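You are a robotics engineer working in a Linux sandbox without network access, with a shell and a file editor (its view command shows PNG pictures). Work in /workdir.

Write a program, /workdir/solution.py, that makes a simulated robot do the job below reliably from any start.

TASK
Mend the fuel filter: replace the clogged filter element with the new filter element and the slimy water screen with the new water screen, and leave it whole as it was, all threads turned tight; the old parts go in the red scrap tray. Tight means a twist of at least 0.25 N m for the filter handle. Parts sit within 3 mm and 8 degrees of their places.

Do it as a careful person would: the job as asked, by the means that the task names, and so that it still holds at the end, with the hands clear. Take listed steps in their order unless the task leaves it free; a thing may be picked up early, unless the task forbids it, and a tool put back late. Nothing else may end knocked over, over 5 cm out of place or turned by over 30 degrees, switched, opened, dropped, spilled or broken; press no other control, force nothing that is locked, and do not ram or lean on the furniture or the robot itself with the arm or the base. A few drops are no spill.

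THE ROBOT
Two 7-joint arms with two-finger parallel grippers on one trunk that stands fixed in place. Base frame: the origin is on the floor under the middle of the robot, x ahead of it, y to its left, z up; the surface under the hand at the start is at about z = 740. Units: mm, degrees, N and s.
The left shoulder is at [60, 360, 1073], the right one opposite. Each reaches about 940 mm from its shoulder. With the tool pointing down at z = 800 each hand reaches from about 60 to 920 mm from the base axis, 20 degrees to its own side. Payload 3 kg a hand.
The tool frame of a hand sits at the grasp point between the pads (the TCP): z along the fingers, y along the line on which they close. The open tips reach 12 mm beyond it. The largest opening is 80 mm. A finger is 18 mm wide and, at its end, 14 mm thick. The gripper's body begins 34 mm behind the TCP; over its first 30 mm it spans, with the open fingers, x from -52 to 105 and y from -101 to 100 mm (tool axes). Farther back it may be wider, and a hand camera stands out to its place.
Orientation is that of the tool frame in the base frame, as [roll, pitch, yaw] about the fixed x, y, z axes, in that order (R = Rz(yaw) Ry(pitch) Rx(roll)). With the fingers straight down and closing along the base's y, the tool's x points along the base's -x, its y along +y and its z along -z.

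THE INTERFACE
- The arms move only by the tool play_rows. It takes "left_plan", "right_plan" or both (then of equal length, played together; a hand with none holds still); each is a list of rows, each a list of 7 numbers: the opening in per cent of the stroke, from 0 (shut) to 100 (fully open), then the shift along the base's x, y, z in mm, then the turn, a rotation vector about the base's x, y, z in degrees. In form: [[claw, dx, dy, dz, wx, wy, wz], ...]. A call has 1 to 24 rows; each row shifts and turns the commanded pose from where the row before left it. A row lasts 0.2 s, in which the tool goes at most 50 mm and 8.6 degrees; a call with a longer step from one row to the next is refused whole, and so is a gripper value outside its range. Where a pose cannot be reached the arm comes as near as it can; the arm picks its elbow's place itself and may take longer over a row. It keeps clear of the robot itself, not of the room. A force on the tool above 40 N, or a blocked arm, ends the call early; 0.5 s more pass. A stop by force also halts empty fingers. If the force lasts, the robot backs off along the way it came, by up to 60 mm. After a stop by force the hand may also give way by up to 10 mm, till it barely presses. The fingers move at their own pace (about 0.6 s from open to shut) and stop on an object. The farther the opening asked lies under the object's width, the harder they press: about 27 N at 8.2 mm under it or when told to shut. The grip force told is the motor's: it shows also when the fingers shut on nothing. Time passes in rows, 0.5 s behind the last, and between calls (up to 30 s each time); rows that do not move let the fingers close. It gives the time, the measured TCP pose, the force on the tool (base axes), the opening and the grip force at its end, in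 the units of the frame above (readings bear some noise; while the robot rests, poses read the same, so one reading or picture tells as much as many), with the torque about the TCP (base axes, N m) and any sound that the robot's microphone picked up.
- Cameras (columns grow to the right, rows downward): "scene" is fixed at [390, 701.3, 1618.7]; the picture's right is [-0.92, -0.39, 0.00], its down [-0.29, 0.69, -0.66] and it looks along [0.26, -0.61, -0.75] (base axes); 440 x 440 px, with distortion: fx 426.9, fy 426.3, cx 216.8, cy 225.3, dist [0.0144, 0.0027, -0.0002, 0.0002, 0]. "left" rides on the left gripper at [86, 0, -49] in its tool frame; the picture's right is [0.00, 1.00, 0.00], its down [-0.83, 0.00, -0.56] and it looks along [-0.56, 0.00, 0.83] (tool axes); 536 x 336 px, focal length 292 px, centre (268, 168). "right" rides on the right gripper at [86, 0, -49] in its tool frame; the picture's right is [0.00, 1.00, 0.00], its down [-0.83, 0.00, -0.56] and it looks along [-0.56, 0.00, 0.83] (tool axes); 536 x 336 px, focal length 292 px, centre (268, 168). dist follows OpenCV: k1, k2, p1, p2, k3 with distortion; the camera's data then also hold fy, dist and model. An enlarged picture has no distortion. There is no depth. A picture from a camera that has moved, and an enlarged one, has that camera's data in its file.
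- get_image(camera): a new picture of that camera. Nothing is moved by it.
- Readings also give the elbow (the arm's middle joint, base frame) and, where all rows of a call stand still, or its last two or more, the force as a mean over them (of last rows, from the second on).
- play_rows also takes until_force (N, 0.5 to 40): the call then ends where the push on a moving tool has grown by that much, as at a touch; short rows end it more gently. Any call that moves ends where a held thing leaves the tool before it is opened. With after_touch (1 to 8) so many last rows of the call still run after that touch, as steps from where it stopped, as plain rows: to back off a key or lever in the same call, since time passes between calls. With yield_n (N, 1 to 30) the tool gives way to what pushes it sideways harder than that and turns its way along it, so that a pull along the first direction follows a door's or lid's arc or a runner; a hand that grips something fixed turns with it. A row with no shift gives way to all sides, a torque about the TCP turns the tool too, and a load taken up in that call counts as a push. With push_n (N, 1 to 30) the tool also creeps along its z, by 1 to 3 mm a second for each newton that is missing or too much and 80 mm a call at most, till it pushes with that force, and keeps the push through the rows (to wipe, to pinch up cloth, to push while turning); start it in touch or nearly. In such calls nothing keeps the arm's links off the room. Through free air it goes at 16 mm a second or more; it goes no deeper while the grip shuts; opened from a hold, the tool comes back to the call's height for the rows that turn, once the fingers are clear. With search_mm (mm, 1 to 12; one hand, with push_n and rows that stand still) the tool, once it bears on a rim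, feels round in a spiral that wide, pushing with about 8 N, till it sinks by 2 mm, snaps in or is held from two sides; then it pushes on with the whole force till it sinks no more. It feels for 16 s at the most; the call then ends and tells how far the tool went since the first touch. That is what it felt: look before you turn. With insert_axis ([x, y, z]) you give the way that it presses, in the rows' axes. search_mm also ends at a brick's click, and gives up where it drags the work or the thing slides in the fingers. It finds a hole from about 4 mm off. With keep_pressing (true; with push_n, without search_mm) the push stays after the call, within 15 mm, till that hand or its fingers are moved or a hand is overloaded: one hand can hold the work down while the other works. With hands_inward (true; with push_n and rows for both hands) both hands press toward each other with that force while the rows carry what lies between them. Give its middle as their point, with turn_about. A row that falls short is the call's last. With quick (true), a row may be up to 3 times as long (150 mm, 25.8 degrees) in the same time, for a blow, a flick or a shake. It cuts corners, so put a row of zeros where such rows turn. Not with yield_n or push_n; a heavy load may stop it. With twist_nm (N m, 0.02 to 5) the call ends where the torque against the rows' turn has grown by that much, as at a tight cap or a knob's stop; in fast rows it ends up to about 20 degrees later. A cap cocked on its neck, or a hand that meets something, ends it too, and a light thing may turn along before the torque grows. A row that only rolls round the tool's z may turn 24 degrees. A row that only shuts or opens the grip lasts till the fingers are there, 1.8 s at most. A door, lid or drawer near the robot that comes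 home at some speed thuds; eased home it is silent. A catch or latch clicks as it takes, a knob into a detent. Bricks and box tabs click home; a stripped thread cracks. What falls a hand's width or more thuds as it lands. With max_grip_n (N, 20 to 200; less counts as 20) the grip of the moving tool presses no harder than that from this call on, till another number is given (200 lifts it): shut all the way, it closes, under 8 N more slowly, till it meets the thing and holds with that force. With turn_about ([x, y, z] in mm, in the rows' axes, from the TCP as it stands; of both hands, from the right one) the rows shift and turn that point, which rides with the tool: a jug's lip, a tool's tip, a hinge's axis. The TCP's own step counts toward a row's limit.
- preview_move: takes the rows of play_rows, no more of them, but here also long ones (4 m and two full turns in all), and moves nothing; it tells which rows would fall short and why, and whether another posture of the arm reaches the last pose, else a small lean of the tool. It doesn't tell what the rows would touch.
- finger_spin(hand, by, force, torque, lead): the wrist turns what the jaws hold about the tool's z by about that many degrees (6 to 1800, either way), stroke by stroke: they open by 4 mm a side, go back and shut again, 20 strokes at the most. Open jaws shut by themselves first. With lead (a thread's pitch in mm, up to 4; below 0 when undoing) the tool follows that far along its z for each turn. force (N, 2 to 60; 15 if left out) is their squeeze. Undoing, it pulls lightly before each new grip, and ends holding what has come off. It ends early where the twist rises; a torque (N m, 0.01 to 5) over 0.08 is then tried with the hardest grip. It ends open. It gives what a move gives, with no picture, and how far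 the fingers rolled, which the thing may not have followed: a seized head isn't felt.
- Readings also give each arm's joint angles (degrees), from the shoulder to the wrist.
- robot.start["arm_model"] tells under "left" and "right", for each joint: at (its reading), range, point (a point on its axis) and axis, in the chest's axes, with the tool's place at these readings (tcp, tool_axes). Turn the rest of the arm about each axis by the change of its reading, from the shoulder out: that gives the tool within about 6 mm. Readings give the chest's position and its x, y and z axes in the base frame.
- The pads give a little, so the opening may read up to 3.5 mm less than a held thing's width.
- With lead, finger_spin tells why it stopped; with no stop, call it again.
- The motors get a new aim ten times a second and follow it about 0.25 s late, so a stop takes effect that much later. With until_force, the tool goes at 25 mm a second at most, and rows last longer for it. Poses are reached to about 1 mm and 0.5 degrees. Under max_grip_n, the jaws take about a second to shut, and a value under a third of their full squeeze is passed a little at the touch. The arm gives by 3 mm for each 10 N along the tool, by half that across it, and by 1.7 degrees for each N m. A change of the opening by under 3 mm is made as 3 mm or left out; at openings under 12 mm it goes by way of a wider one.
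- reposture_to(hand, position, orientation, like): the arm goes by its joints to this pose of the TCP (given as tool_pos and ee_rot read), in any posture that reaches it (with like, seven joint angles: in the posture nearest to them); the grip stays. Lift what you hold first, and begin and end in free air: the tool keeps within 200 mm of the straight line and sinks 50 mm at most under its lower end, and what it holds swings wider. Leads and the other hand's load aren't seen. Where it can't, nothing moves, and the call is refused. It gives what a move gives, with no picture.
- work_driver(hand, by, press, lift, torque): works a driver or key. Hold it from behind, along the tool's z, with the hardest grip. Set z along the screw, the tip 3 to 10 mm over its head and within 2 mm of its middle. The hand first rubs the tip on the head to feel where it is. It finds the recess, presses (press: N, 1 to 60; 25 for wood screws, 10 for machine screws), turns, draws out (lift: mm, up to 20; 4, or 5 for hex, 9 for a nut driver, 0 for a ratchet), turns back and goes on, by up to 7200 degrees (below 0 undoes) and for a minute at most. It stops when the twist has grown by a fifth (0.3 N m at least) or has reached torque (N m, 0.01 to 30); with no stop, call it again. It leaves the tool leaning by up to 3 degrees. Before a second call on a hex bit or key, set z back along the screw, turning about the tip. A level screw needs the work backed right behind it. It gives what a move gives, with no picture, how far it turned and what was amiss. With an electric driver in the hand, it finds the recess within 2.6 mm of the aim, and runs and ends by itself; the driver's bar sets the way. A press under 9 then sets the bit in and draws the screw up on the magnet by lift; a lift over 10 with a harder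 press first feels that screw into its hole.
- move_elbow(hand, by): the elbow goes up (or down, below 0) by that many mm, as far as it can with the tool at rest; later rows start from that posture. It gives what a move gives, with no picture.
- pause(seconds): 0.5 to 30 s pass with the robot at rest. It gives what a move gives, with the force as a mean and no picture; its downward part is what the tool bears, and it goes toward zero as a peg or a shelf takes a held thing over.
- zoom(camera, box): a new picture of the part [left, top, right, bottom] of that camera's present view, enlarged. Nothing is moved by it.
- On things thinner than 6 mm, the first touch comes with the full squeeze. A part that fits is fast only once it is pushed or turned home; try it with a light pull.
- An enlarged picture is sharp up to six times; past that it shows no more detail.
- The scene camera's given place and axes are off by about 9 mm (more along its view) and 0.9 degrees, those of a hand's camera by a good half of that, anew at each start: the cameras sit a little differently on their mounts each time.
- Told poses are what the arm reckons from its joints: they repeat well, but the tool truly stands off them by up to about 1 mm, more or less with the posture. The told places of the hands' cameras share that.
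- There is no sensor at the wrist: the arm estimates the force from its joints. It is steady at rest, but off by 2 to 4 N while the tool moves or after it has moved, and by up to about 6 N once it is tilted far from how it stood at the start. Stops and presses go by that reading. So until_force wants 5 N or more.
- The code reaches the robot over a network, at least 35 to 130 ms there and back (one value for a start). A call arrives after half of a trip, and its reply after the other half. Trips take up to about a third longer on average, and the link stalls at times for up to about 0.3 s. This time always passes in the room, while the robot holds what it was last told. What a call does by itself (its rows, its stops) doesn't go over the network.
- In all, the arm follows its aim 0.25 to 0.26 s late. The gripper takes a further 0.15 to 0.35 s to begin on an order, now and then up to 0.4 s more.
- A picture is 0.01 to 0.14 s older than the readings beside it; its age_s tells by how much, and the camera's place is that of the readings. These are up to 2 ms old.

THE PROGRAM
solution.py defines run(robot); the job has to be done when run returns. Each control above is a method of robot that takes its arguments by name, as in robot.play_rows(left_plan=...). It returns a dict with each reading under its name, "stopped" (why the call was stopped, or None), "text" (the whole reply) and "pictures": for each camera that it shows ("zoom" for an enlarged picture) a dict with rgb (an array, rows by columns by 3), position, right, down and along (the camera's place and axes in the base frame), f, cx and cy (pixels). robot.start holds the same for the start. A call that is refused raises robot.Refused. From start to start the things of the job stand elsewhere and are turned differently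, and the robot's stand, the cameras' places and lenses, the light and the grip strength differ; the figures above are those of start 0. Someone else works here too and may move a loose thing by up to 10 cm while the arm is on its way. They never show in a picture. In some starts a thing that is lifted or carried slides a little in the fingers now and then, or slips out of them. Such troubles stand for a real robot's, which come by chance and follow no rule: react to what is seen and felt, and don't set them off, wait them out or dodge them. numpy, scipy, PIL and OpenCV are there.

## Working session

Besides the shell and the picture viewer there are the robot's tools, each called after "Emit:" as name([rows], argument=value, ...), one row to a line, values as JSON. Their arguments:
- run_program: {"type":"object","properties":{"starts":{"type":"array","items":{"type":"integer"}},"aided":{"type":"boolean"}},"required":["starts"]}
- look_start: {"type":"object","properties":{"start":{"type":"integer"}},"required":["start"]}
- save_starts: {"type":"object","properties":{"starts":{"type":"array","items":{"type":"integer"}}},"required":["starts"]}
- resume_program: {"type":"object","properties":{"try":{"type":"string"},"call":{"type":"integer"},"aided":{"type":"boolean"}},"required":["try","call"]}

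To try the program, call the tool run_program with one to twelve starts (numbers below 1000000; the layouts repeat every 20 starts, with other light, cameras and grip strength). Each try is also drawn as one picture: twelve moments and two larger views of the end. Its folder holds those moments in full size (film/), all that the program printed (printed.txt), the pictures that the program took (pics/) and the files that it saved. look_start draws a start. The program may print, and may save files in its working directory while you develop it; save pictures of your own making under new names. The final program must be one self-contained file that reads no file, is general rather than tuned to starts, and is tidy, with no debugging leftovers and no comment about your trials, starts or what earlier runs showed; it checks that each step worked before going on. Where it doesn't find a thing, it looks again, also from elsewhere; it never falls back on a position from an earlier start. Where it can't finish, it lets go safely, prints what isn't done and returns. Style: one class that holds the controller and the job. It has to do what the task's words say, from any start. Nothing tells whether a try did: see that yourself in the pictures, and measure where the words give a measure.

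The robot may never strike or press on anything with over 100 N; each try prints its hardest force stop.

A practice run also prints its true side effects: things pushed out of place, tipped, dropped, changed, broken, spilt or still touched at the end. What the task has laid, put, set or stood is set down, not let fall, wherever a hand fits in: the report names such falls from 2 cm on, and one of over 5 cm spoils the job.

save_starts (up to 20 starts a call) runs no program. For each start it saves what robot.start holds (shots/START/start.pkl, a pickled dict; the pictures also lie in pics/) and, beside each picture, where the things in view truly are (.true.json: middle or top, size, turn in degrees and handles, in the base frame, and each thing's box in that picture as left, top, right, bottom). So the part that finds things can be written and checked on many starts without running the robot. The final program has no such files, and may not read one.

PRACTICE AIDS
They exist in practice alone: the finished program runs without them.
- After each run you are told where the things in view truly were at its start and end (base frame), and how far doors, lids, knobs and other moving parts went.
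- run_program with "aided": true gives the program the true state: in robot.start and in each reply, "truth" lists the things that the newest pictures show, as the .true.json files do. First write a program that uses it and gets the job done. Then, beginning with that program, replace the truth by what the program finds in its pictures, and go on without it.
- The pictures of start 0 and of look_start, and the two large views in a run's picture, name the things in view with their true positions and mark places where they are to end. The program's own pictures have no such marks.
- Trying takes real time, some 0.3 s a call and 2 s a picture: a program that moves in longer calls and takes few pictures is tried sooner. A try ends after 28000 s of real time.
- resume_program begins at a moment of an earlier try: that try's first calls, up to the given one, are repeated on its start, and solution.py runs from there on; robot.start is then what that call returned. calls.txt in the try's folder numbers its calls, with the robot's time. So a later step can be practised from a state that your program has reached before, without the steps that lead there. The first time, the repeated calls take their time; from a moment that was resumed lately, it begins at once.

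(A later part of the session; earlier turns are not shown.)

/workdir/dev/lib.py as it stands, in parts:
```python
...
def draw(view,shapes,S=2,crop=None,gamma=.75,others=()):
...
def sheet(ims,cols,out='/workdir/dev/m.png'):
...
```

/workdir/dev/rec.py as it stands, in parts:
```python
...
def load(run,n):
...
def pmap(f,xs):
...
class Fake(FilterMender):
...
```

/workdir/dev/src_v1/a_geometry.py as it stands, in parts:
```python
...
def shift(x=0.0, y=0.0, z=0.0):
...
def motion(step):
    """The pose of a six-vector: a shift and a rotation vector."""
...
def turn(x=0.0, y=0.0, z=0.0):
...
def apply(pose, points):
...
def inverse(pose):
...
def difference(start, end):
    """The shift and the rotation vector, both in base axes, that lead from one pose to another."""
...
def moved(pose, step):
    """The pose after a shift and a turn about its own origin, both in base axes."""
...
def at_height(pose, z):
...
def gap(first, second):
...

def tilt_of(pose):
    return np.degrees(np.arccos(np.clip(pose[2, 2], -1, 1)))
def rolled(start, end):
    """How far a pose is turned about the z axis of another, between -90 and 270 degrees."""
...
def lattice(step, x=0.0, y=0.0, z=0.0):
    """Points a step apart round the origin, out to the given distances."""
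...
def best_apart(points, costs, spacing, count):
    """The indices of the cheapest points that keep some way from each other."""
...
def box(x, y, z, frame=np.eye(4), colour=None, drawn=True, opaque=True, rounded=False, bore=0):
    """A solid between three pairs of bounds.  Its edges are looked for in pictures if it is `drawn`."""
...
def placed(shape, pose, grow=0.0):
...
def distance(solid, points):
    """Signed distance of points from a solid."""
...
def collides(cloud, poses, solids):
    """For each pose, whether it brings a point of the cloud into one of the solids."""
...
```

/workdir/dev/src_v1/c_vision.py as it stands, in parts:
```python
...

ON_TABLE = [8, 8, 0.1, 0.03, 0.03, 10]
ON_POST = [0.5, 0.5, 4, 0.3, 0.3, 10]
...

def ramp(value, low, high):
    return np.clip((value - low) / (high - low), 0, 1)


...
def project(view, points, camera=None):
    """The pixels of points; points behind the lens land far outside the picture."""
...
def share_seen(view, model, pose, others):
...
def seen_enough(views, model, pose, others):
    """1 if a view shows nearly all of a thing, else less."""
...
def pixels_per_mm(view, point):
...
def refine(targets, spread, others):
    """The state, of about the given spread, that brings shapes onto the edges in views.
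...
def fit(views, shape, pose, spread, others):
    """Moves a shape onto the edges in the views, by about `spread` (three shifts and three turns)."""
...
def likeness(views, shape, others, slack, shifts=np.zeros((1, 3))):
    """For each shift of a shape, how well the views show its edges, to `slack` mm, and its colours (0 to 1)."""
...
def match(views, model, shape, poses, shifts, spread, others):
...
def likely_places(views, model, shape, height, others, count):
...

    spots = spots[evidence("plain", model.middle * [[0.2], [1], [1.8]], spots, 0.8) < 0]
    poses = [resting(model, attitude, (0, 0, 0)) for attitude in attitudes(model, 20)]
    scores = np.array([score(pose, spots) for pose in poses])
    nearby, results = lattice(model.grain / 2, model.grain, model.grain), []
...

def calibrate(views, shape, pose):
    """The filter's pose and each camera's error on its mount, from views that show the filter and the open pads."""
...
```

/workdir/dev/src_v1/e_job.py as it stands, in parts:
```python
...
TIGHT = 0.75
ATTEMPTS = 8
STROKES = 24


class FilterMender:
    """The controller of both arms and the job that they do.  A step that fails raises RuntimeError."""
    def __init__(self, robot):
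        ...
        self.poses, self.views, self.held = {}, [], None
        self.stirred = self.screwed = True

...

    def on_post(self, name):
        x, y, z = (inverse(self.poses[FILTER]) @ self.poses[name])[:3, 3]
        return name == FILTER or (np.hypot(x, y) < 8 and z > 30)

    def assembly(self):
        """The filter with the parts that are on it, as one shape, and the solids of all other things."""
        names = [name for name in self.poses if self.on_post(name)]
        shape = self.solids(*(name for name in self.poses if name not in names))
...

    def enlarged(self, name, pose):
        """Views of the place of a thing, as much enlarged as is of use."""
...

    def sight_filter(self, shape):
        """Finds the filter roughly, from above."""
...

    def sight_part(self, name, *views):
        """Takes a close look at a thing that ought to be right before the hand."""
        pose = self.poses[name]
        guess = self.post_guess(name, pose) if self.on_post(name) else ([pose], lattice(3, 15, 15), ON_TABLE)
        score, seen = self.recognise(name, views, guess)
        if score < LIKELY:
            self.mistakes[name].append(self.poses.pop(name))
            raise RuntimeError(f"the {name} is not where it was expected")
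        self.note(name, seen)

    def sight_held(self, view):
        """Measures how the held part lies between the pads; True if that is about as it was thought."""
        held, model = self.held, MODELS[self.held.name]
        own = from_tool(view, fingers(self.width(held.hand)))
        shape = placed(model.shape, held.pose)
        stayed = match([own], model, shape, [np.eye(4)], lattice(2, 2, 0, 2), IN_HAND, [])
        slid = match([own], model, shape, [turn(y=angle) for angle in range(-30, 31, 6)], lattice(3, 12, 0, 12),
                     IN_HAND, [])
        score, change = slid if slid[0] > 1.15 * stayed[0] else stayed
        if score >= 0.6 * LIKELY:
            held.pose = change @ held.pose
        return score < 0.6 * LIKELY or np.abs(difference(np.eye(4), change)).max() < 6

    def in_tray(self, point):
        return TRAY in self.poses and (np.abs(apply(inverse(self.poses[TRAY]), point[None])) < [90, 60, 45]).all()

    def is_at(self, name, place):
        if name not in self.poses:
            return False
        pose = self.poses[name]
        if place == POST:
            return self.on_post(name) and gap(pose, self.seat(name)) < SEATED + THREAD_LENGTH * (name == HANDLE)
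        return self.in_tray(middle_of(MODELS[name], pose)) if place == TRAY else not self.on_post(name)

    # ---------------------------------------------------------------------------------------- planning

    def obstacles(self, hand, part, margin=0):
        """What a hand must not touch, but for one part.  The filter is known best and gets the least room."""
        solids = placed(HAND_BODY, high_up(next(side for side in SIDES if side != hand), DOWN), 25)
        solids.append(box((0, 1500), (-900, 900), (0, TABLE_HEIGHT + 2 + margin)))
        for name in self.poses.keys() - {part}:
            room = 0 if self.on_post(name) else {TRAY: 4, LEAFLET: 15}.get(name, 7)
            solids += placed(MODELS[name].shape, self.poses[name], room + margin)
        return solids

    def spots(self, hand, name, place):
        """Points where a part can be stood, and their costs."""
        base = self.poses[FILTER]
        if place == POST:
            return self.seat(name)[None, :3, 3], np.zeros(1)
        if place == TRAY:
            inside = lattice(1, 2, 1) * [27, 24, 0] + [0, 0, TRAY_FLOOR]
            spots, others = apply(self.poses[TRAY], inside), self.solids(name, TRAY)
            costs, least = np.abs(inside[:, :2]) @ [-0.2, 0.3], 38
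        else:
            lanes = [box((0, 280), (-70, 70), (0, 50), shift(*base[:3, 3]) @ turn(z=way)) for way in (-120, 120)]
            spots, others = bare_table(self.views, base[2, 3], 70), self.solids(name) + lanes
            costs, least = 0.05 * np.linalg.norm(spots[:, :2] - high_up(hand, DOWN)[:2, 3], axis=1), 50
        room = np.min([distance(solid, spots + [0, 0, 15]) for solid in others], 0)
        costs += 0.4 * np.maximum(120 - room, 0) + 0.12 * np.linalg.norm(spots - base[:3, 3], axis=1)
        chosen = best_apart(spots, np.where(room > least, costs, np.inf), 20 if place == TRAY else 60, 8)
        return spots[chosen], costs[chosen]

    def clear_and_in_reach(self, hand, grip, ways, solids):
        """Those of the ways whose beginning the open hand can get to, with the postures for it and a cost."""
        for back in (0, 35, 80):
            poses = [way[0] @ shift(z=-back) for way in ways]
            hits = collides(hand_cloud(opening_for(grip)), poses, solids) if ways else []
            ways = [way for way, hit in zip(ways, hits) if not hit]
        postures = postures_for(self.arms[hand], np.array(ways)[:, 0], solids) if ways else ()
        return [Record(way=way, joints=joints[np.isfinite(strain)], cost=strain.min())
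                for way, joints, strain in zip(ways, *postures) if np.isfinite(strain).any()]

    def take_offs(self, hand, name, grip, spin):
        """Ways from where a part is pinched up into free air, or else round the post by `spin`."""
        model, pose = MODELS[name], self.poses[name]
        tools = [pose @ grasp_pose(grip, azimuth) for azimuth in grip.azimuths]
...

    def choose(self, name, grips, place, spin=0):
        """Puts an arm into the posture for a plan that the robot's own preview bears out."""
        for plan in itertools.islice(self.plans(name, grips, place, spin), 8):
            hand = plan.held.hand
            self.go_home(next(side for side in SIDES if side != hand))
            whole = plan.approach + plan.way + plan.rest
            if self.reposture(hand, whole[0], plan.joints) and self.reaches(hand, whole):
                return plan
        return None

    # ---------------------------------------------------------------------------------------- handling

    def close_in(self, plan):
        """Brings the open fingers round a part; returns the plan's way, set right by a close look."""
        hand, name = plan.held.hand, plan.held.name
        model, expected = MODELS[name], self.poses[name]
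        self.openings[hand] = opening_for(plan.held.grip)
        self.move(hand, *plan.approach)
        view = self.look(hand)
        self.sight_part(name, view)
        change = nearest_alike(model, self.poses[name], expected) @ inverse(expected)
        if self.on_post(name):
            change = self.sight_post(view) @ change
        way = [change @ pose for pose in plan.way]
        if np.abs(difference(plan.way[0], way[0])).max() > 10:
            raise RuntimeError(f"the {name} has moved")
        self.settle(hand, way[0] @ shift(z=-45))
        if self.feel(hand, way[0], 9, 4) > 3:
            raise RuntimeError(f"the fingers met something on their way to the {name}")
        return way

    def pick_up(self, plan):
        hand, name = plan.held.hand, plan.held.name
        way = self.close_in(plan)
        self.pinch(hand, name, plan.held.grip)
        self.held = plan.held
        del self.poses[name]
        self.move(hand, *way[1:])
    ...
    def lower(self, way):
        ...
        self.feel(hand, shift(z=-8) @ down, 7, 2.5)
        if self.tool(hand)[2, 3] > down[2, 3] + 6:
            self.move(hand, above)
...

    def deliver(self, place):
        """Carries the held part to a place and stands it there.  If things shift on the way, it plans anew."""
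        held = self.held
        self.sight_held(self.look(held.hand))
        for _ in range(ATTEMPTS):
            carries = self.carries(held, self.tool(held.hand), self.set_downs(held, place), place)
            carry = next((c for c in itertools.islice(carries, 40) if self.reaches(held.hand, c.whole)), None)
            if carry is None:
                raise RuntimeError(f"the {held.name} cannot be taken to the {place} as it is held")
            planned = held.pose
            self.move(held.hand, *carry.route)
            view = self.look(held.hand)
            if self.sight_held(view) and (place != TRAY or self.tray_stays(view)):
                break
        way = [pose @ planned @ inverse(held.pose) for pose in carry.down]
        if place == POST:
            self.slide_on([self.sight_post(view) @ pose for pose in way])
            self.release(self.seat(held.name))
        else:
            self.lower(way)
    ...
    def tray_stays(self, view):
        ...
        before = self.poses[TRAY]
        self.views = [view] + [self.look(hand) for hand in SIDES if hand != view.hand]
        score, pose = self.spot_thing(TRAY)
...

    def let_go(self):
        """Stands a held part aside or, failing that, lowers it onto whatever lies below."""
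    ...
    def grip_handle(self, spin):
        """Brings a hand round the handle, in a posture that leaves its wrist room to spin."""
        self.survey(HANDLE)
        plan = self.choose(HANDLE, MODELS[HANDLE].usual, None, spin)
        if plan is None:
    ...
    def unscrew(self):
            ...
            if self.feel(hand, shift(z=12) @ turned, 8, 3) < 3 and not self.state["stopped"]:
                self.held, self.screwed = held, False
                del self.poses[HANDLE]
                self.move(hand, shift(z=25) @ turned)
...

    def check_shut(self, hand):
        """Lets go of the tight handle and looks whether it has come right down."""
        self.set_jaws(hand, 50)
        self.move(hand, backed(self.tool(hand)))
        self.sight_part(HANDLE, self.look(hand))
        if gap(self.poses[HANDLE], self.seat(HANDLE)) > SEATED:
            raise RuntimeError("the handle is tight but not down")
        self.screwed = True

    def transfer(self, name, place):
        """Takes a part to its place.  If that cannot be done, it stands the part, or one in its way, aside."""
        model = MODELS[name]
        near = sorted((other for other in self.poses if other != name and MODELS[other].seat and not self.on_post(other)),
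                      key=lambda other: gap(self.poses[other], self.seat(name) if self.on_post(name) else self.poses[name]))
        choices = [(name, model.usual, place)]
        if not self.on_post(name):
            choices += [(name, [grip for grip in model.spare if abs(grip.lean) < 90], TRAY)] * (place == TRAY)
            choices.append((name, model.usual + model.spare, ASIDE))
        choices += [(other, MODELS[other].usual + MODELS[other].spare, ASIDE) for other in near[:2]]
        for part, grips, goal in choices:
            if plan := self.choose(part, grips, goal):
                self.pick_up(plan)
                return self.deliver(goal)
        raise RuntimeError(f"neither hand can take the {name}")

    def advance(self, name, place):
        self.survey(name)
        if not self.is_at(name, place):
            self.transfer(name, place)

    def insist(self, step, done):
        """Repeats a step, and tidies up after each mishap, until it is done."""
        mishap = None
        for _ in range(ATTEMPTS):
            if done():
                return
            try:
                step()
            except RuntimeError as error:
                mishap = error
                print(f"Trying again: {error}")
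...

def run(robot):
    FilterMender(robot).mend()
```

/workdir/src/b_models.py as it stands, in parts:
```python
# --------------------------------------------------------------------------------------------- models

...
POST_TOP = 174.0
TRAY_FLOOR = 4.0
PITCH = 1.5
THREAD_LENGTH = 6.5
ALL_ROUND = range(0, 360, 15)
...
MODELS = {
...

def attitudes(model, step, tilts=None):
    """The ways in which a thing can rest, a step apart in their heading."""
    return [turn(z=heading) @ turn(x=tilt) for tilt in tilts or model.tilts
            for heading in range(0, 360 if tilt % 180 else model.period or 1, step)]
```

```bash
cd /workdir && python - <<'EOF'
def sub(s,old,new):
    assert s.count(old)==1,(s.count(old),old); return s.replace(old,new)
def cut(s,a,b,new):
    i=s.index(a); j=s.index(b,i) if b else len(s); return s[:i]+new+s[j:]
p='src/b_models.py'; s=open(p).read()
s=cut(s,'def attitudes(',None,'''def attitudes(model, step, tilts=None):
    """The ways in which a thing can rest, a step apart.  One with two like ends lies with its top to the robot."""
    results = []
    for tilt in tilts or model.tilts:
        first = 180 if tilt == 90 and 180 not in model.tilts else 0
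        headings = range(first, 360 if tilt % 180 else model.period or 1, step)
        results += [turn(z=heading) @ turn(x=tilt) for heading in headings]
    return results


''')
s=sub(s,'TRAY_FLOOR = 4.0\n','TRAY_FLOOR = 4.0\nREACH = 1020.0\n')
open(p,'w').write(s)

p='src/c_vision.py'; s=open(p).read()
s=cut(s,'ON_TABLE = ','\n\ndef ramp','''# How far a fit may shift and turn a thing, by where it is.
ON_TABLE = [8, 8, 0.1, 0.03, 0.03, 10]
ON_POST = [0.5, 0.5, 4, 0.3, 0.3, 10]
ASKEW = [3, 3, 4, 4, 4, 10]
IN_HAND = [1, 1, 1, 0.3, 1, 0.5]
''')
s=sub(s,'''    spots = spots[evidence("plain", model.middle * [[0.2], [1], [1.8]], spots, 0.8) < 0]
    poses = [resting(model, attitude, (0, 0, 0)) for attitude in attitudes(model, 20)]
''','''    spots = spots[np.hypot(*spots[:, :2].T) < REACH + model.size / 2]
    spots = spots[evidence("plain", model.middle * [[0.2], [1], [1.8]], spots, 0.8) < 0]
    poses = [resting(model, attitude, (0, 0, 0)) for attitude in attitudes(model, 10 if model.size > 300 else 20)]
''')
s=cut(s,'def calibrate(','# ------','''def slide_in_hand(view, model, pose):
    """The least change of a held part's pose, in the tool's frame, that explains a view in that frame."""
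    shape = placed(model.shape, pose)
    results = [match([view], model, shape, [np.eye(4)], lattice(1), IN_HAND, [])]
    results += [match([view], model, shape, [turn(y=angle)], lattice(2, 12, 0, 12), IN_HAND, [])
                for angle in range(-24, 25, 6)]
    return max(results, key=lambda result: result[0] * np.exp(-size_of(result[1]) / 15))


def mount_error(state, hand):
    """A hand camera's error on its mount, out of a state that begins with the filter's six numbers."""
    return motion(state.reshape(-1, 6)[1 + list(SIDES).index(hand)])


def seen_pose(view, pose, fixed, state):
    """Where a thing seems to be in a view, for a state of the filter's and the cameras' errors."""
    pose = pose if fixed else moved(pose, state[:6])
    return view.camera @ inverse(view.camera @ mount_error(state, view.hand)) @ pose


def calibrate(views, shape, pose):
    """The filter's score and pose and each camera's error, from views that show the filter and the open pads."""
    model, mounts = MODELS[FILTER], {}
    for hand in SIDES:
        own = [from_tool(view, []) for view in views if view.hand == hand]
        shifts = lattice(2, 14, 14, 24) @ LENS[:3, :3].T
        pads = match(own, model, PAD_FACES, [np.eye(4)], shifts, [2, 2, 2, 0.5, 0.05, 0.5], [])[1]
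        mounts[hand] = inverse(own[0].camera) @ inverse(pads) @ own[0].camera
    for reach in (24, 0):
        now = [remounted(view, mounts[view.hand]) for view in views]
        score, pose = match(now, model, shape, [pose], lattice(4, reach, reach), ON_TABLE, [])
        targets = [(view, shape, functools.partial(seen_pose, view, pose, False)) for view in now]
        targets += [(view, PAD_FACES, functools.partial(seen_pose, view, np.eye(4), True))
                    for view in (from_tool(view, []) for view in now)]
        state = refine(targets, ON_TABLE + [3, 3, 3, 0.5, 0.5, 0.5] * len(SIDES), [])
        pose, mounts = moved(pose, state[:6]), {hand: mounts[hand] @ mount_error(state, hand) for hand in SIDES}
    return score, pose, mounts


''') if False else s
s=s[:s.index('def calibrate(')]+'''def slide_in_hand(view, model, pose):
    """The least change of a held part's pose, in the tool's frame, that explains a view in that frame."""
    shape = placed(model.shape, pose)
    results = [match([view], model, shape, [np.eye(4)], lattice(1), IN_HAND, [])]
    results += [match([view], model, shape, [turn(y=angle)], lattice(2, 12, 0, 12), IN_HAND, [])
                for angle in range(-24, 25, 6)]
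    return max(results, key=lambda result: result[0] * np.exp(-apart(np.eye(4), result[1]) / 15))


def mount_error(state, hand):
    """A hand camera's error on its mount, out of a state that begins with the filter's six numbers."""
    return motion(state.reshape(-1, 6)[1 + list(SIDES).index(hand)])


def seeming_pose(view, pose, state):
    """Where the filter, or with no pose the hand, seems to be in a view, for a state of all the errors."""
    pose = np.eye(4) if pose is None else moved(pose, state[:6])
    return view.camera @ inverse(view.camera @ mount_error(state, view.hand)) @ pose


def calibrate(views, shape, pose):
    """The filter's score and pose and each camera's error, from views that show the filter and the open pads."""
    model, mounts = MODELS[FILTER], {}
    for hand in SIDES:
        own = [from_tool(view, []) for view in views if view.hand == hand]
        shifts = lattice(2, 14, 14, 24) @ LENS[:3, :3].T
        pads = match(own, model, PAD_FACES, [np.eye(4)], shifts, [2, 2, 2, 0.5, 0.05, 0.5], [])[1]
        mounts[hand] = inverse(own[0].camera) @ inverse(pads) @ own[0].camera
    for reach in (24, 0):
        now = [remounted(view, mounts[view.hand]) for view in views]
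        score, pose = match(now, model, shape, [pose], lattice(4, reach, reach), ON_TABLE, [])
        targets = [(view, shape, functools.partial(seeming_pose, view, pose)) for view in now]
        targets += [(view, PAD_FACES, functools.partial(seeming_pose, view, None))
                    for view in (from_tool(view, []) for view in now)]
        state = refine(targets, ON_TABLE + [3, 3, 3, 0.5, 0.5, 0.5] * len(SIDES), [])
        pose, mounts = moved(pose, state[:6]), {hand: mounts[hand] @ mount_error(state, hand) for hand in SIDES}
    return score, pose, mounts


'''
open(p,'w').write(s)

p='src/a_geometry.py'; s=open(p).read()
s=sub(s,'def tilt_of(','''def apart(first, second):
    """How much two poses differ, in mm and degrees alike."""
    return np.linalg.norm(difference(first, second))


def tilt_of(''')
open(p,'w').write(s)

p='src/d_arms.py'; s=open(p).read()
s=s.rstrip('\n')+'''


def levelled(tool):
    """The tool turned the least that makes its fingers close along a level line."""
    across = tool[:3, 1]
    return moved(tool, np.r_[0, 0, 0, np.degrees(np.cross(across, across * [1, 1, 0]))])


def points_down(tool):
    return tool[2, 2] < -0.3


def rise_for(tool, floor):
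    """How far the tool has to rise for the hand to clear a floor."""
    return max(0, floor + 2 - apply(tool, hand_cloud(80))[:, 2].min())


def letting_go(held, tilt):
    """The least awkward tool pose from which a held part comes to rest over the origin at a tilt, and its cost.

    Where the hand would touch the floor, it lets go of the part a little askew or a little above the floor.
    """
    model, options = MODELS[held.name], [(np.inf, None)]
    for askew in range(-model.wobble, model.wobble + 1, 5):
        tool = resting(model, turn(*(tilt + askew) * held.pose[1, :3]), (0, 0, 0)) @ inverse(held.pose)
        rise = rise_for(tool, 2)
        if rise < 10 and points_down(tool):
            options.append((1.5 * abs(askew) + 3 * rise, shift(z=rise) @ tool))
    return min(options, key=score_of)


'''
open(p,'w').write(s)

p='src/e_job.py'; s=open(p).read()
s=cut(s,'STACK = ','DOWN = ','''# The parts in their order up the post.
CLOGGED = [OLD_SCREEN, OLD_ELEMENT, SPRING, COVER, HANDLE]
MENDED = [NEW_SCREEN, NEW_ELEMENT, SPRING, COVER, HANDLE]
PARTS = [OLD_SCREEN, NEW_SCREEN, OLD_ELEMENT, NEW_ELEMENT, SPRING, COVER, HANDLE]
GOALS = {OLD_ELEMENT: TRAY, OLD_SCREEN: TRAY, **dict.fromkeys(MENDED, POST)}
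''')
s=sub(s,'ATTEMPTS = 8\nSTROKES = 24\n','STROKES = 24\nROUNDS = 45\n')
s=s.replace('STACK','CLOGGED')
s=sub(s,'self.stirred = self.screwed = True','self.stirred, self.tight = True, False')
s=cut(s,'    def on_post(','    def assembly(','''    def on_post(self, name):
        if name not in self.poses:
            return False
        x, y, z = middle_of(MODELS[name], inverse(self.poses[FILTER]) @ self.poses[name])
        return name == FILTER or (np.hypot(x, y) < 10 and z > 40)

''')
s=cut(s,'    def enlarged(','    def sight_filter(','''    def enlarged(self, name, guess):
        """Views of the place where a thing is guessed to be, as much enlarged as is of use."""
        model, (poses, shifts, _), views = MODELS[name], guess, []
        middle, span = middle_of(model, poses[0]), model.size + np.ptp(shifts, axis=0).max()
        for view in self.views:
            if share_seen(view, model, poses[0], self.solids(name, TRAY)) < 0.25:
                continue
            frame = np.array(view.image.shape[1::-1])
            scale = min(1.9, 330 / span) / pixels_per_mm(view, middle)
            size = frame / min(scale, 6)
            corner = np.clip(project(view, middle) - size / 2, 0, frame - size)
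            views.append(view if scale < 1.5 else self.look(view.hand, [round(c) for c in (*corner, *corner + size)]))
        return views

    def near_guess(self, name, pose, reach):
        """A guess that a thing is about at a pose: poses, shifts to try on them and the play for a fit."""
        model = MODELS[name]
        if gap(pose, at_height(self.seat(name), pose[2, 3])) < 1 and tilt_of(pose) < 1 if model.seat else False:
            return [pose @ attitude for attitude in attitudes(model, 10, (0,))], lattice(3, z=9), ON_POST
        return [pose], lattice(3, reach, reach), ON_TABLE if tilt_of(pose) < 1 else ASKEW

    def guesses(self, name):
        """Where a thing may be, the likeliest first."""
        model, height = MODELS[name], self.poses[FILTER][2, 3]
        if name in self.poses:
            yield self.near_guess(name, self.poses[name], 9)
        elif model.seat and not self.on_post(HANDLE):
            yield self.near_guess(name, self.seat(name), 9)
            rise = min(POST_TOP - model.seat, 48 if name == COVER else np.inf) / 2
            middle = self.seat(name) @ shift(z=rise) @ shift(*model.middle)
            yield ([middle @ attitude @ shift(*-model.middle) for attitude in attitudes(model, 30, (0, 8))],
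                   lattice(3, 3, 3, rise), ASKEW)
        others = self.solids(name, *[TRAY] * bool(model.seat))
        for pose in likely_places(self.views, model, model.shape, height, others, 4):
            spot = np.r_[middle_of(model, pose)[:2], height]
            spot[2] += TRAY_FLOOR * (name != TRAY and self.in_tray(spot))
            yield ([resting(model, attitude, spot) for attitude in attitudes(model, 15)],
                   lattice(model.grain / 2, 1.5 * model.grain, 1.5 * model.grain), ON_TABLE)

    def note(self, name, pose):
        """Keeps a thing's pose.  The post centres an upright part on it, and one that is nearly down is down."""
        self.poses[name] = pose
        if self.on_post(name) and tilt_of(pose) < 3:
            seat = self.seat(name)
            height = pose[2, 3] if pose[2, 3] > seat[2, 3] + SEATED else seat[2, 3]
            self.poses[name] = at_height(seat, height) @ turn(z=rolled(seat, pose))

    def recognise(self, name, views, guess):
        model = MODELS[name]
        return match(views, model, model.shape, *guess, self.solids(name)) if views else (0, guess[0][0])

    def spot_thing(self, name):
        """The best score and pose for a thing in the present views.  Places that have deceived count for less."""
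        results = [(0, None)]
        for guess in self.guesses(name):
            score, pose = self.recognise(name, self.enlarged(name, guess), guess)
            score *= seen_enough(self.views, MODELS[name], pose, self.solids(name, TRAY, FILTER))
            doubts = sum(gap(pose, wrong) < 15 for wrong in self.mistakes[name])
            results.append((score * 0.7 ** doubts, pose))
            if results[-1][0] >= SURE:
                break
        return max(results, key=score_of)

    def find(self, name, lookouts=LOOKOUTS):
        """Looks for a thing from one place after another; True if it was found."""
        score, pose = 0, None
        for lookout in lookouts:
            self.look_from(lookout)
            score, pose = max((score, pose), self.spot_thing(name), key=score_of)
            if score >= SURE:
                break
        self.look_from(LOOKOUTS[0])
        if score >= LIKELY:
            self.note(name, pose)
        return score >= LIKELY

    def survey(self):
        """Follows up whatever has left its place on the table, and finds whatever has no known place."""
        if FILTER not in self.poses:
            self.measure_filter()
            self.find(LEAFLET, LOOKOUTS[1:])
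        self.look_from(LOOKOUTS[0])
        for name in [name for name in self.poses if not self.on_post(name)]:
            model, pose, others = MODELS[name], self.poses[name], self.solids(name)
            if (seen_enough(self.views, model, pose, others) > 0.7
                    and likeness(self.views, placed(model.shape, pose), others, 3) < LIKELY * model.good):
                score, pose = self.spot_thing(name)
                if score >= SURE:
                    self.note(name, pose)
        for name in [TRAY] + PARTS:
            if name not in self.poses and not self.find(name):
                raise RuntimeError(f"the {name} is nowhere to be seen")

''')
s=cut(s,'    def sight_part(','    def in_tray(','''    def sight_part(self, name, *views):
        """Takes a close look at a part that ought to be right before the hand, and forgets its place if it is not."""
        score, pose = self.recognise(name, views, self.near_guess(name, self.poses.pop(name), 15))
        if score >= LIKELY:
            self.note(name, pose)
        return score >= LIKELY

    def sight_held(self, view):
        """Looks how the held part lies between the pads; True if that is about as it was thought."""
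        held = self.held
        score, change = slide_in_hand(from_tool(view, fingers(self.width(held.hand))), MODELS[held.name], held.pose)
        slid = score >= LIKELY and apart(np.eye(4), change) > 4.5
        if slid:
            held.pose = change @ held.pose
        return not slid

    def sight_tray(self, view):
        """Looks for the tray round its last place; True if it is still there."""
        before, views = self.poses[TRAY], [view] + [self.look(hand) for hand in SIDES if hand != view.hand]
        if self.recognise(TRAY, views, self.near_guess(TRAY, before, 3))[0] >= LIKELY:
            return True
        turned = [before @ turn(z=angle) for angle in range(-30, 31, 10)]
        score, pose = self.recognise(TRAY, views, (turned, lattice(10, 120, 120), ON_TABLE))
        if score < LIKELY:
            del self.poses[TRAY]
            raise RuntimeError("the tray is not where it was")
        self.poses[TRAY] = pose
        return False

''')
s=cut(s,'    def obstacles(','    def choose(','''    def obstacles(self, hand, part, margin=0):
        """What a hand must not touch, but for one part.  The filter is known best and gets the least room."""
        solids = placed(HAND_BODY, high_up(other_than(hand), DOWN), 25)
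        solids.append(box((0, 1500), (-900, 900), (0, TABLE_HEIGHT + 1 + margin)))
        for name in self.poses.keys() - {part}:
            room = 0 if self.on_post(name) else {TRAY: np.array([4, 4, 0]), LEAFLET: 15}.get(name, 7)
            solids += placed(MODELS[name].shape, self.poses[name], room + margin)
        return solids

    def spots(self, hand, name, place):
        """Points of the tray or the table where a part can be stood, and their costs."""
        model, base = MODELS[name], self.poses[FILTER]
        if place == TRAY:
            inside = lattice(1, 2, 1) * [27, 24, 0] + [0, 0, TRAY_FLOOR]
            spots, others = apply(self.poses[TRAY], inside), self.solids(name, TRAY)
            costs, least = np.abs(inside[:, :2]) @ [-0.2, 0.3], 38
        else:
            lanes = [box((0, 280), (-70, 70), (0, 50), shift(*base[:3, 3]) @ turn(z=way)) for way in (-120, 120)]
            spots, others = bare_table(self.views, base[2, 3], 80), self.solids(name) + lanes
            costs = 0.05 * np.linalg.norm(spots[:, :2] - high_up(hand, DOWN)[:2, 3], axis=1)
            least = model.size / 2 + 15
        room = np.min([distance(solid, spots + [0, 0, 15]) for solid in others], 0)
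        costs += 0.4 * np.maximum(100 + model.middle[2] - room, 0) + 0.12 * np.linalg.norm(spots - base[:3, 3], axis=1)
        chosen = best_apart(spots, np.where(room > least, costs, np.inf), 20 if place == TRAY else 70, 6)
        return spots[chosen], costs[chosen]

    def clear_and_in_reach(self, hand, grip, options, solids):
        """Those options whose way begins where the open hand can get to, with the postures for it."""
        for back in (0, 35, 80):
            poses = [option.way[0] @ shift(z=-back) for option in options]
            hits = collides(hand_cloud(opening_for(grip)), poses, solids) if options else []
            options = [option for option, hit in zip(options, hits) if not hit]
        postures = postures_for(self.arms[hand], [option.way[0] for option in options], solids) if options else ()
        for option, joints, strain in zip(options, *postures):
            option.joints, option.cost = joints[np.isfinite(strain)], option.cost + strain.min()
        return [option for option in options if np.isfinite(option.cost)]

    def take_offs(self, hand, name, grip, spin):
        """Ways from where a part is pinched up into free air, or else round the post by `spin`."""
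        model, pose, options = MODELS[name], self.poses[name], []
        for azimuth in grip.azimuths:
            grasp = grasp_pose(grip, azimuth)
            tool = levelled(pose @ grasp)
            rise = 0 if self.on_post(name) else rise_for(tool, apply(pose, model.cloud)[:, 2].min())
            if apart(tool, pose @ grasp) > (7.5 if len(grip.azimuths) > 2 else 15) or rise > 7 or not points_down(tool):
                continue
            if spin:
                way = [tool @ turn(z=-angle) for angle in np.linspace(0, spin, 4)]
            elif self.on_post(name):
                upright = at_height(self.seat(name), pose[2, 3]) @ turn(z=rolled(self.seat(name), pose))
                way = off_post(model, upright @ grasp, pose[2, 3] - self.poses[FILTER][2, 3])
                way[0] = pose @ inverse(upright) @ way[0]
            else:
                way = [shift(z=rise) @ tool, shift(z=45) @ tool]
            lie = shift(*-rise * tool[2, :3]) @ inverse(grasp_pose(grip, grip.azimuths[0]))
            options.append(Record(way=way, held=Record(hand=hand, name=name, grip=grip, pose=lie), cost=0))
        return self.clear_and_in_reach(hand, grip, options, self.obstacles(hand, name) + placed(model.shape, pose))

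    def set_downs(self, held, place):
        """Ways that lead upward from where a held part is let go, each with the pose that the part is left in.

        A part that cannot be stood upright from its grip is laid with its top to the robot, for the next grip.
        """
        model, options = MODELS[held.name], []
        if place == POST:
            for pose in (self.seat(held.name) @ turn(z=heading) for heading in ALL_ROUND):
                options.append(Record(way=off_post(model, pose @ inverse(held.pose), model.seat), pose=pose, cost=0))
        else:
            spots = list(zip(*self.spots(held.hand, held.name, place)))
            on_side = [model.tilts[1], -model.tilts[1]] * (place == TRAY or abs(held.grip.lean) >= 90)
            for tilt in [0] + on_side:
                awkward, tool = letting_go(held, tilt)
                rest = resting(model, turn(*tilt * held.pose[1, :3]), (0, 0, 0))
                for (spot, cost), heading in itertools.product(spots * np.isfinite(awkward), ALL_ROUND):
                    frame = shift(*spot) @ turn(z=heading)
                    cost += awkward + bool(tilt) * (40 if place == TRAY else 200 + 60 * (frame @ rest)[0, 2])
                    options.append(Record(way=[frame @ tool, shift(z=45) @ frame @ tool], pose=frame @ rest, cost=cost))
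        return self.clear_and_in_reach(held.hand, held.grip, options, self.obstacles(held.hand, held.name))

    def carries(self, held, start, ends, place):
        """Routes from a pose to some set-downs, the cheapest first."""
        cloud = np.vstack([hand_cloud(held.grip.width), apply(held.pose, MODELS[held.name].cloud)])
        solids = self.obstacles(held.hand, held.name, 8)
        for end in sorted(ends, key=lambda e: e.cost + turning_cost(start, e.way[-1])):
            if way := route(start, stand_off(end.way[-1]) if place == POST else end.way[-1], cloud, solids):
                down = end.way[::-1]
                yield Record(route=way, down=down, pose=end.pose, whole=way + down + [backed(down[-1])])

    def plans(self, name, grip, place, spin):
        """Ways to get at a part with a grip, after which it can be taken to the place or spun, the easiest first."""
        options = []
        for hand in SIDES:
            takes = self.take_offs(hand, name, grip, spin)
            ends = self.set_downs(takes[0].held, place) if takes and not spin else []
            for take in takes if ends or spin else ():
                later = min((end.cost + turning_cost(take.way[-1], end.way[-1]) for end in ends), default=0)
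                options.append((take.cost + later, take, ends))
        for _, take, ends in sorted(options, key=score_of):
            hand, first = take.held.hand, take.way[0]
            approach = route(high_up(hand, first), backed(first), hand_cloud(80), self.obstacles(hand, None, 8))
            if approach is None:
                continue
            arm, solids = self.arms[hand], self.obstacles(hand, None)
            joints, coming = follow(arm, [first] + approach[::-1], take.joints, solids)
            lifted, lifting = follow(arm, take.way, take.joints, solids)
            onward = [[]] if spin else (carry.whole for carry in self.carries(take.held, take.way[-1], ends, place))
            for rest in itertools.islice(onward, 6 * np.isfinite(coming + lifting).any()):
                strain = coming + lifting + follow(arm, take.way[-1:] + rest, lifted, solids)[1]
                if np.isfinite(strain).any():
                    yield Record(held=take.held, joints=joints[strain.argmin()], approach=approach, way=take.way,
                                 rest=rest)
                    break

''')
s=cut(s,'    def choose(','    # ------','''    def choose(self, name, grips, place, spin=0):
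        """Puts an arm into the posture for a plan that the robot's own preview bears out."""
        for grip in grips:
            for plan in itertools.islice(self.plans(name, grip, place, spin), 5):
                hand, whole = plan.held.hand, plan.approach + plan.way + plan.rest
                self.go_home(other_than(hand))
                if self.reposture(hand, whole[0], plan.joints) and self.reaches(hand, whole):
                    return plan
        return None

''')
s=cut(s,'    def close_in(','    def pick_up(','''    def close_in(self, plan):
        """Brings the open fingers round a part; returns the plan's way, set right by a close look."""
        hand, name = plan.held.hand, plan.held.name
        model, expected = MODELS[name], self.poses[name]
        self.openings[hand] = opening_for(plan.held.grip)
        self.move(hand, *plan.approach)
        view = self.look(hand)
        if not self.sight_part(name, view):
            self.mistakes[name].append(expected)
            raise RuntimeError(f"the {name} is not where it was expected")
        step = difference(expected @ shift(*model.middle),
                          nearest_alike(model, self.poses[name], expected) @ shift(*model.middle))
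        if np.abs(step).max() > 10:
            raise RuntimeError(f"the {name} has moved")
        middle = shift(*middle_of(model, expected))
        change = moved(middle, step * [1, 1, 1, 0, 0, 1]) @ inverse(middle)
        if self.on_post(name):
            change = self.sight_post(view) @ change
        way = [change @ pose for pose in plan.way]
        self.settle(hand, way[0] @ shift(z=-45))
        if self.feel(hand, way[0], 9, 4) > 3.5:
            raise RuntimeError(f"the fingers met something on their way to the {name}")
        return way

''')
s=sub(s,'down[2, 3] + 6:','down[2, 3] + 12:')
s=cut(s,'    def deliver(','    def let_go(','''    def deliver(self, place):
        """Carries the held part to a place and stands it there.  If things shift on the way, it plans anew."""
        held = self.held
        for _ in range(4):
            carries = self.carries(held, self.tool(held.hand), self.set_downs(held, place), place)
            carry = next((c for c in itertools.islice(carries, 40) if self.reaches(held.hand, c.whole)), None)
            if carry is None:
                raise RuntimeError(f"the {held.name} cannot be taken to the {place} as it is held")
            self.move(held.hand, *carry.route)
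            view = self.look(held.hand)
            if self.sight_held(view) and (place != TRAY or self.sight_tray(view)):
                break
        if place == POST:
            self.slide_on([self.sight_post(view) @ pose for pose in carry.down])
        else:
            self.lower(carry.down)
        self.release(carry.pose)

''')
s=sub(s,"self.slide_on([self.sight_post(view) @ pose for pose in carry.down])","self.slide_on(self.sight_post(view) @ carry.down)")
s=sub(s,'''        self.survey(HANDLE)
''','')
s=sub(s,'''                self.held, self.screwed = held, False
''','''                self.held, self.tight = held, False
''')
s=cut(s,'    def check_shut(','def run(','''    def check_shut(self, hand):
        """Lets go of the tight handle and looks whether it has come right down."""
        self.set_jaws(hand, 50)
        self.move(hand, backed(self.tool(hand)))
        if not self.sight_part(HANDLE, self.look(hand)) or gap(self.poses[HANDLE], self.seat(HANDLE)) > SEATED:
            raise RuntimeError("the handle is tight but not seen to be down")
        self.tight = True

    def transfer(self, name, place):
        """Takes a part to its place.  If that cannot be done, it stands the part, or one in its way, aside."""
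        model, pose = MODELS[name], self.poses[name]
        choices = [(name, model.usual + model.spare * (place != POST and not self.on_post(name)), place)]
        if not self.on_post(name):
            choices.append((name, model.usual + model.spare, ASIDE))
        choices += [(other, MODELS[other].usual + MODELS[other].spare, ASIDE) for other in PARTS
                    if other != name and not self.on_post(other) and not self.is_at(other, TRAY)
                    and gap(at_height(pose, TABLE_HEIGHT), self.poses[other]) < 140]
        for part, grips, goal in choices:
            if plan := self.choose(part, grips, goal):
                self.pick_up(plan)
                return self.deliver(goal)
        self.mistakes[name].append(self.poses.pop(name))
        raise RuntimeError(f"neither hand can take the {name}")

    def left_to_do(self):
        """The parts that are not yet in their places, with these places, in the order of work."""
        return [(name, place) for name, place in GOALS.items() if not self.is_at(name, place)]

    def advance(self):
        """Looks at the state of things and takes the step that it calls for; False if there is none left."""
        self.survey()
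        stack, moves = [name for name in PARTS if self.on_post(name)], self.left_to_do()
        if stack != MENDED[:len(stack)] or any(name in stack[:-1] for name, _ in moves):
            moves = [(stack[-1], TRAY if GOALS[stack[-1]] == TRAY else ASIDE)]
        if moves and moves[0][0] == HANDLE and HANDLE in stack:
            self.unscrew()
        elif moves:
            self.transfer(*moves[0])
        elif not self.tight:
            self.tighten()
        else:
            return False
        return True

    def mend(self):
        """Does the whole job, or says what is left of it."""
        for _ in range(ROUNDS):
            try:
                if not self.advance():
                    print("The filter is mended and tight, and the old parts are in the scrap tray.")
                    return
            except RuntimeError as mishap:
                print(f"Mishap: {mishap}.")
                self.let_go()
            for hand in SIDES:
                with contextlib.suppress(RuntimeError):
                    self.go_home(hand)
        undone = [f"take the {name} to the {place}" for name, place in self.left_to_do()]
        print("Giving up. Not done:", "; ".join(undone + ["tighten the handle"] * (not self.tight)))


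''')
s=cut(s,'    def is_at(','    # ------','''    def is_at(self, name, place):
        if name not in self.poses:
            return False
        if place == TRAY:
            return self.in_tray(middle_of(MODELS[name], self.poses[name]))
        return gap(self.poses[name], self.seat(name)) < SEATED + THREAD_LENGTH * (name == HANDLE)

''')
s=sub(s,'''        if gap(pose, at_height(self.seat(name), pose[2, 3])) < 1 and tilt_of(pose) < 1 if model.seat else False:
''','''        if tilt_of(pose) < 1 and gap(pose, at_height(self.poses[FILTER], pose[2, 3])) < 1:
''')
s=sub(s,"class FilterMender:",'''def other_than(hand):
    return next(side for side in SIDES if side != hand)


class FilterMender:''')
s=sub(s,"[view] + [self.look(hand) for hand in SIDES if hand != view.hand]","[view, self.look(other_than(view.hand))]")
open(p,'w').write(s)
EOF
sed -i 's/STACK/CLOGGED/g' dev/rec.py
cat > dev/tplan.py <<'EOF'
exec(open('/workdir/dev/rec.py').read())
P=pickle.load(open('dev/poses.pkl','rb'))
def desc(p): return f"{p.held.hand[0]}{p.held.grip.lean}/{round(np.degrees(np.arctan2(*p.way[0][1::-1,0])))}"
class Sim(Fake):
    out=''
    def survey(self): pass
    def choose(self,name,grips,place,spin=0):
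        t=time.time(); p=next((p for g in grips for p in self.plans(name,g,place,spin)),None); dt=time.time()-t
        self.out+=f"|{name.split()[-1][:3]}>{str(place)[:2]} {desc(p) if p else 'NONE'}{f' {dt:.0f}s' if dt>4 else ''}"
        return p
    def pick_up(self,p): self.held=p.held; self.at_=p.way[-1]; del self.poses[p.held.name]
    def deliver(self,place):
        h=self.held; self.held=None; c=next(self.carries(h,self.at_,self.set_downs(h,place),place)); self.note(h.name,c.pose)
        if place==ASIDE: self.out+=f' {c.pose[0,3]:.0f},{c.pose[1,3]:.0f}'+(f' T{tilt_of(c.pose):.0f}' if tilt_of(c.pose)>1 else '')
    def unscrew(self):
        p=self.choose(HANDLE,MODELS[HANDLE].usual,None,180); self.pick_up(p); self.at_=shift(z=25)@self.at_; self.deliver(ASIDE)
    def tighten(self): self.choose(HANDLE,MODELS[HANDLE].usual,None,-200); self.tight=True
def one(s):
    m=Sim(s); m.poses=dict(P[s]); m.look_from(LOOKOUTS[0]); t=time.time()
    try:
        for k in range(20):
            if not m.advance(): break
    except (RuntimeError,StopIteration) as e: m.out+=f' !!{e!r}'
    return f'{s} {time.time()-t:.0f}s '+m.out
if __name__=='__main__':
    for r in pmap(one,[int(a) for a in sys.argv[1:]] or range(20,40)): print(r)
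EOF
export OMP_NUM_THREADS=1 OPENBLAS_NUM_THREADS=1; time python dev/tfind.py | cut -c1-200
```

```text
20 | leaflet 8s 1:34x 1:70* 1:116* | ap tray 3s 0:111* |  screen 2s 0:120* | element 9s 0:91* 
21 | leaflet 5s 1:100* | ap tray 5s 0:98x |  screen 2s 0:85* | element 7s 0:120* 
22 | leaflet 11s 1:43x 1:29x 1:44x 1:38x 2:93* | ap tray 5s 0:108* |  screen 2s 0:111* | element 8s 0:119* 
23 | leaflet 4s 1:99* | ap tray 3s 0:124* |  screen 1s 0:115* | element 9s 0:124* 
24 | leaflet 5s 1:93* | ap tray 5s 0:113* |  screen 1s 0:113* | element 7s 0:107* 
25 | leaflet 4s 1:99* | ap tray 2s 0:115* |  screen 2s 1:107* | element 7s 0:110* 
26 | leaflet 16s 1:29x 1:58x 1:33x 1:23x 2:46x 2:40x 2:30x | ap tray 3s 0:119* |  screen 2s 0:88* | element 7s 0:134* 
27 | leaflet 5s 1:96* | ap tray 6s 0:110* |  screen 2s 0:95* | element 7s 0:130* 
28 | leaflet 13s 1:44x 1:27x 1:39x 1:46x 2:101* | ap tray 3s 0:108* |  screen 1s 0:132* | element 8s 0:109* 
29 | leaflet 15s 1:40x 1:62x 1:21x 1:64x 2:52x 2:31x 2:27x | ap tray 5s 0:101* |  screen 2s 0:115* | element 7s 0:127* 
30 | leaflet 14s 1:52x 1:25x 1:20x 1:52x 2:49x 2:33x 2:37x | ap tray 5s 0:109* |  screen 1s 0:109* | element 7s 0:135* 
31 | leaflet 5s 1:111* | ap tray 3s 0:107* |  screen 2s 1:95* | element 7s 0:96* 
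32 | leaflet 9s 1:32x 1:37x 1:60x 1:100* | ap tray 3s 0:115* |  screen 2s 0:107* | element 8s 0:134* 
33 | leaflet 16s 1:29x 1:24x 1:52x 1:33x 2:23x 2:50x 2:68x | ap tray 3s 0:108* |  screen 6s 0:79* 0:78* 1:99* | element 9s 0:113* 
34 | leaflet 5s 1:114* | ap tray 3s 0:127* |  screen 2s 0:84* | element 8s 0:125* 
35 | leaflet 4s 1:91* | ap tray 3s 0:112* |  screen 1s 0:106* | element 8s 0:111* 
36 | leaflet 4s 1:91* | ap tray 2s 0:113* |  screen 5s 0:74* 0:54x 1:102* | element 9s 0:110* 
37 | leaflet 7s 1:71 1:115 | ap tray 5s 0:103* |  screen 5s 1:60* 1:5x 2:74* | element 6s 0:109* 
38 | leaflet 5s 1:105* | ap tray 5s 0:89* |  screen 2s 0:113* | element 7s 0:126* 
39 | leaflet 4s 1:108* | ap tray 3s 0:112* |  screen 2s 0:107* | element 7s 0:103* 
real	3m44.462s
user	7m9.379s
sys	0m2.363s
```

```bash
cd /workdir && cat > dev/t.py <<'EOF'
exec(open('/workdir/dev/rec.py').read())
M=MODELS[LEAFLET]
def one(s):
    m=Fake(s); m.look_from(LOOKOUTS[1]); t=m.truth[LEAFLET]; T=shift(*t['centre'][:2],740)@turn(z=t['yaw']+90)
    c=likely_places(m.views,M,M.shape,740,m.solids(),6)
    out=f"{s} true {t['centre']} {t['yaw']} like "+' '.join(f"{likeness(m.views,placed(M.shape,T),m.solids(),k)[0]:.2f}" for k in (3,8,15))+f" seen {seen_enough(m.views,M,T,m.solids()):.2f} "+' '.join(str(difference(T,p)[[0,1,5]].round().astype(int)) for p in c)
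    tb=bare_table(m.views,740,30); out+=f' table {tb.min(0)[:2]} {tb.max(0)[:2]}'
    return out,[draw(v,[placed(M.shape,T)],1) for v in m.views]
R=pmap(one,(26,29,30,33,22,28))
for r in R: print(r[0])
sheet([R[i][1][0] for i in range(6)],3)
EOF
export OMP_NUM_THREADS=1 OPENBLAS_NUM_THREADS=1; time python dev/t.py
```

```text
26 true [847.0, 276.0, 873.0] -90.0 like 0.42 0.63 0.79 seen 1.00 [ 113 -196 -140] [  38 -286  180] [   8 -436  180] [ -67 -226 -160] [ -82 -316  180] [   8 -571  160] table [ 640. -610.] [1040.  170.]
29 true [1005.0, 241.0, 873.0] -85.0 like 0.66 0.81 0.81 seen 1.00 [ -90 -401  165] [-135 -236 -175] [ -30 -191 -155] [  60 -596  155] [-150 -116  155] [ -90 -806  115] table [ 630. -660.] [1140.  190.]
30 true [930.0, 268.0, 873.0] -89.0 like 0.67 0.83 0.81 seen 1.00 [ -45 -423  169] [ -45 -528  149] [  75 -213 -151] [-195 -738  109] [ -15 -273  169] [  75 -723  159] table [ 630. -610.] [1080.  120.]
33 true [873.0, 336.0, 873.0] -94.0 like 0.51 0.76 0.76 seen 1.00 [ -13 -326 -166] [ -13 -566  164] [-133 -731  104] [  92 -731  154] [ -73 -236 -156] [  47 -191 -126] table [ 630. -510.] [1030.  230.]
22 true [883.0, 285.0, 873.0] -86.0 like 0.52 0.75 0.77 seen 1.00 [ -23 -220 -174] [ -23 -310 -174] [ -68 -400  156] [  67 -205 -154] [-143 -715   96] [ -53 -595  146] table [ 620. -560.] [1040.  150.]
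28 true [872.0, 370.0, 873.0] -83.0 like 0.51 0.70 0.76 seen 1.00 [-97 120 163] [ -22 -330 -177] [ -22 -240 -157] [ 8 90 -7] [ -22 -150 -177] [  53  -75 -157] table [ 630. -560.] [1040.  580.]
real	0m4.436s
user	0m7.030s
sys	0m0.280s
```

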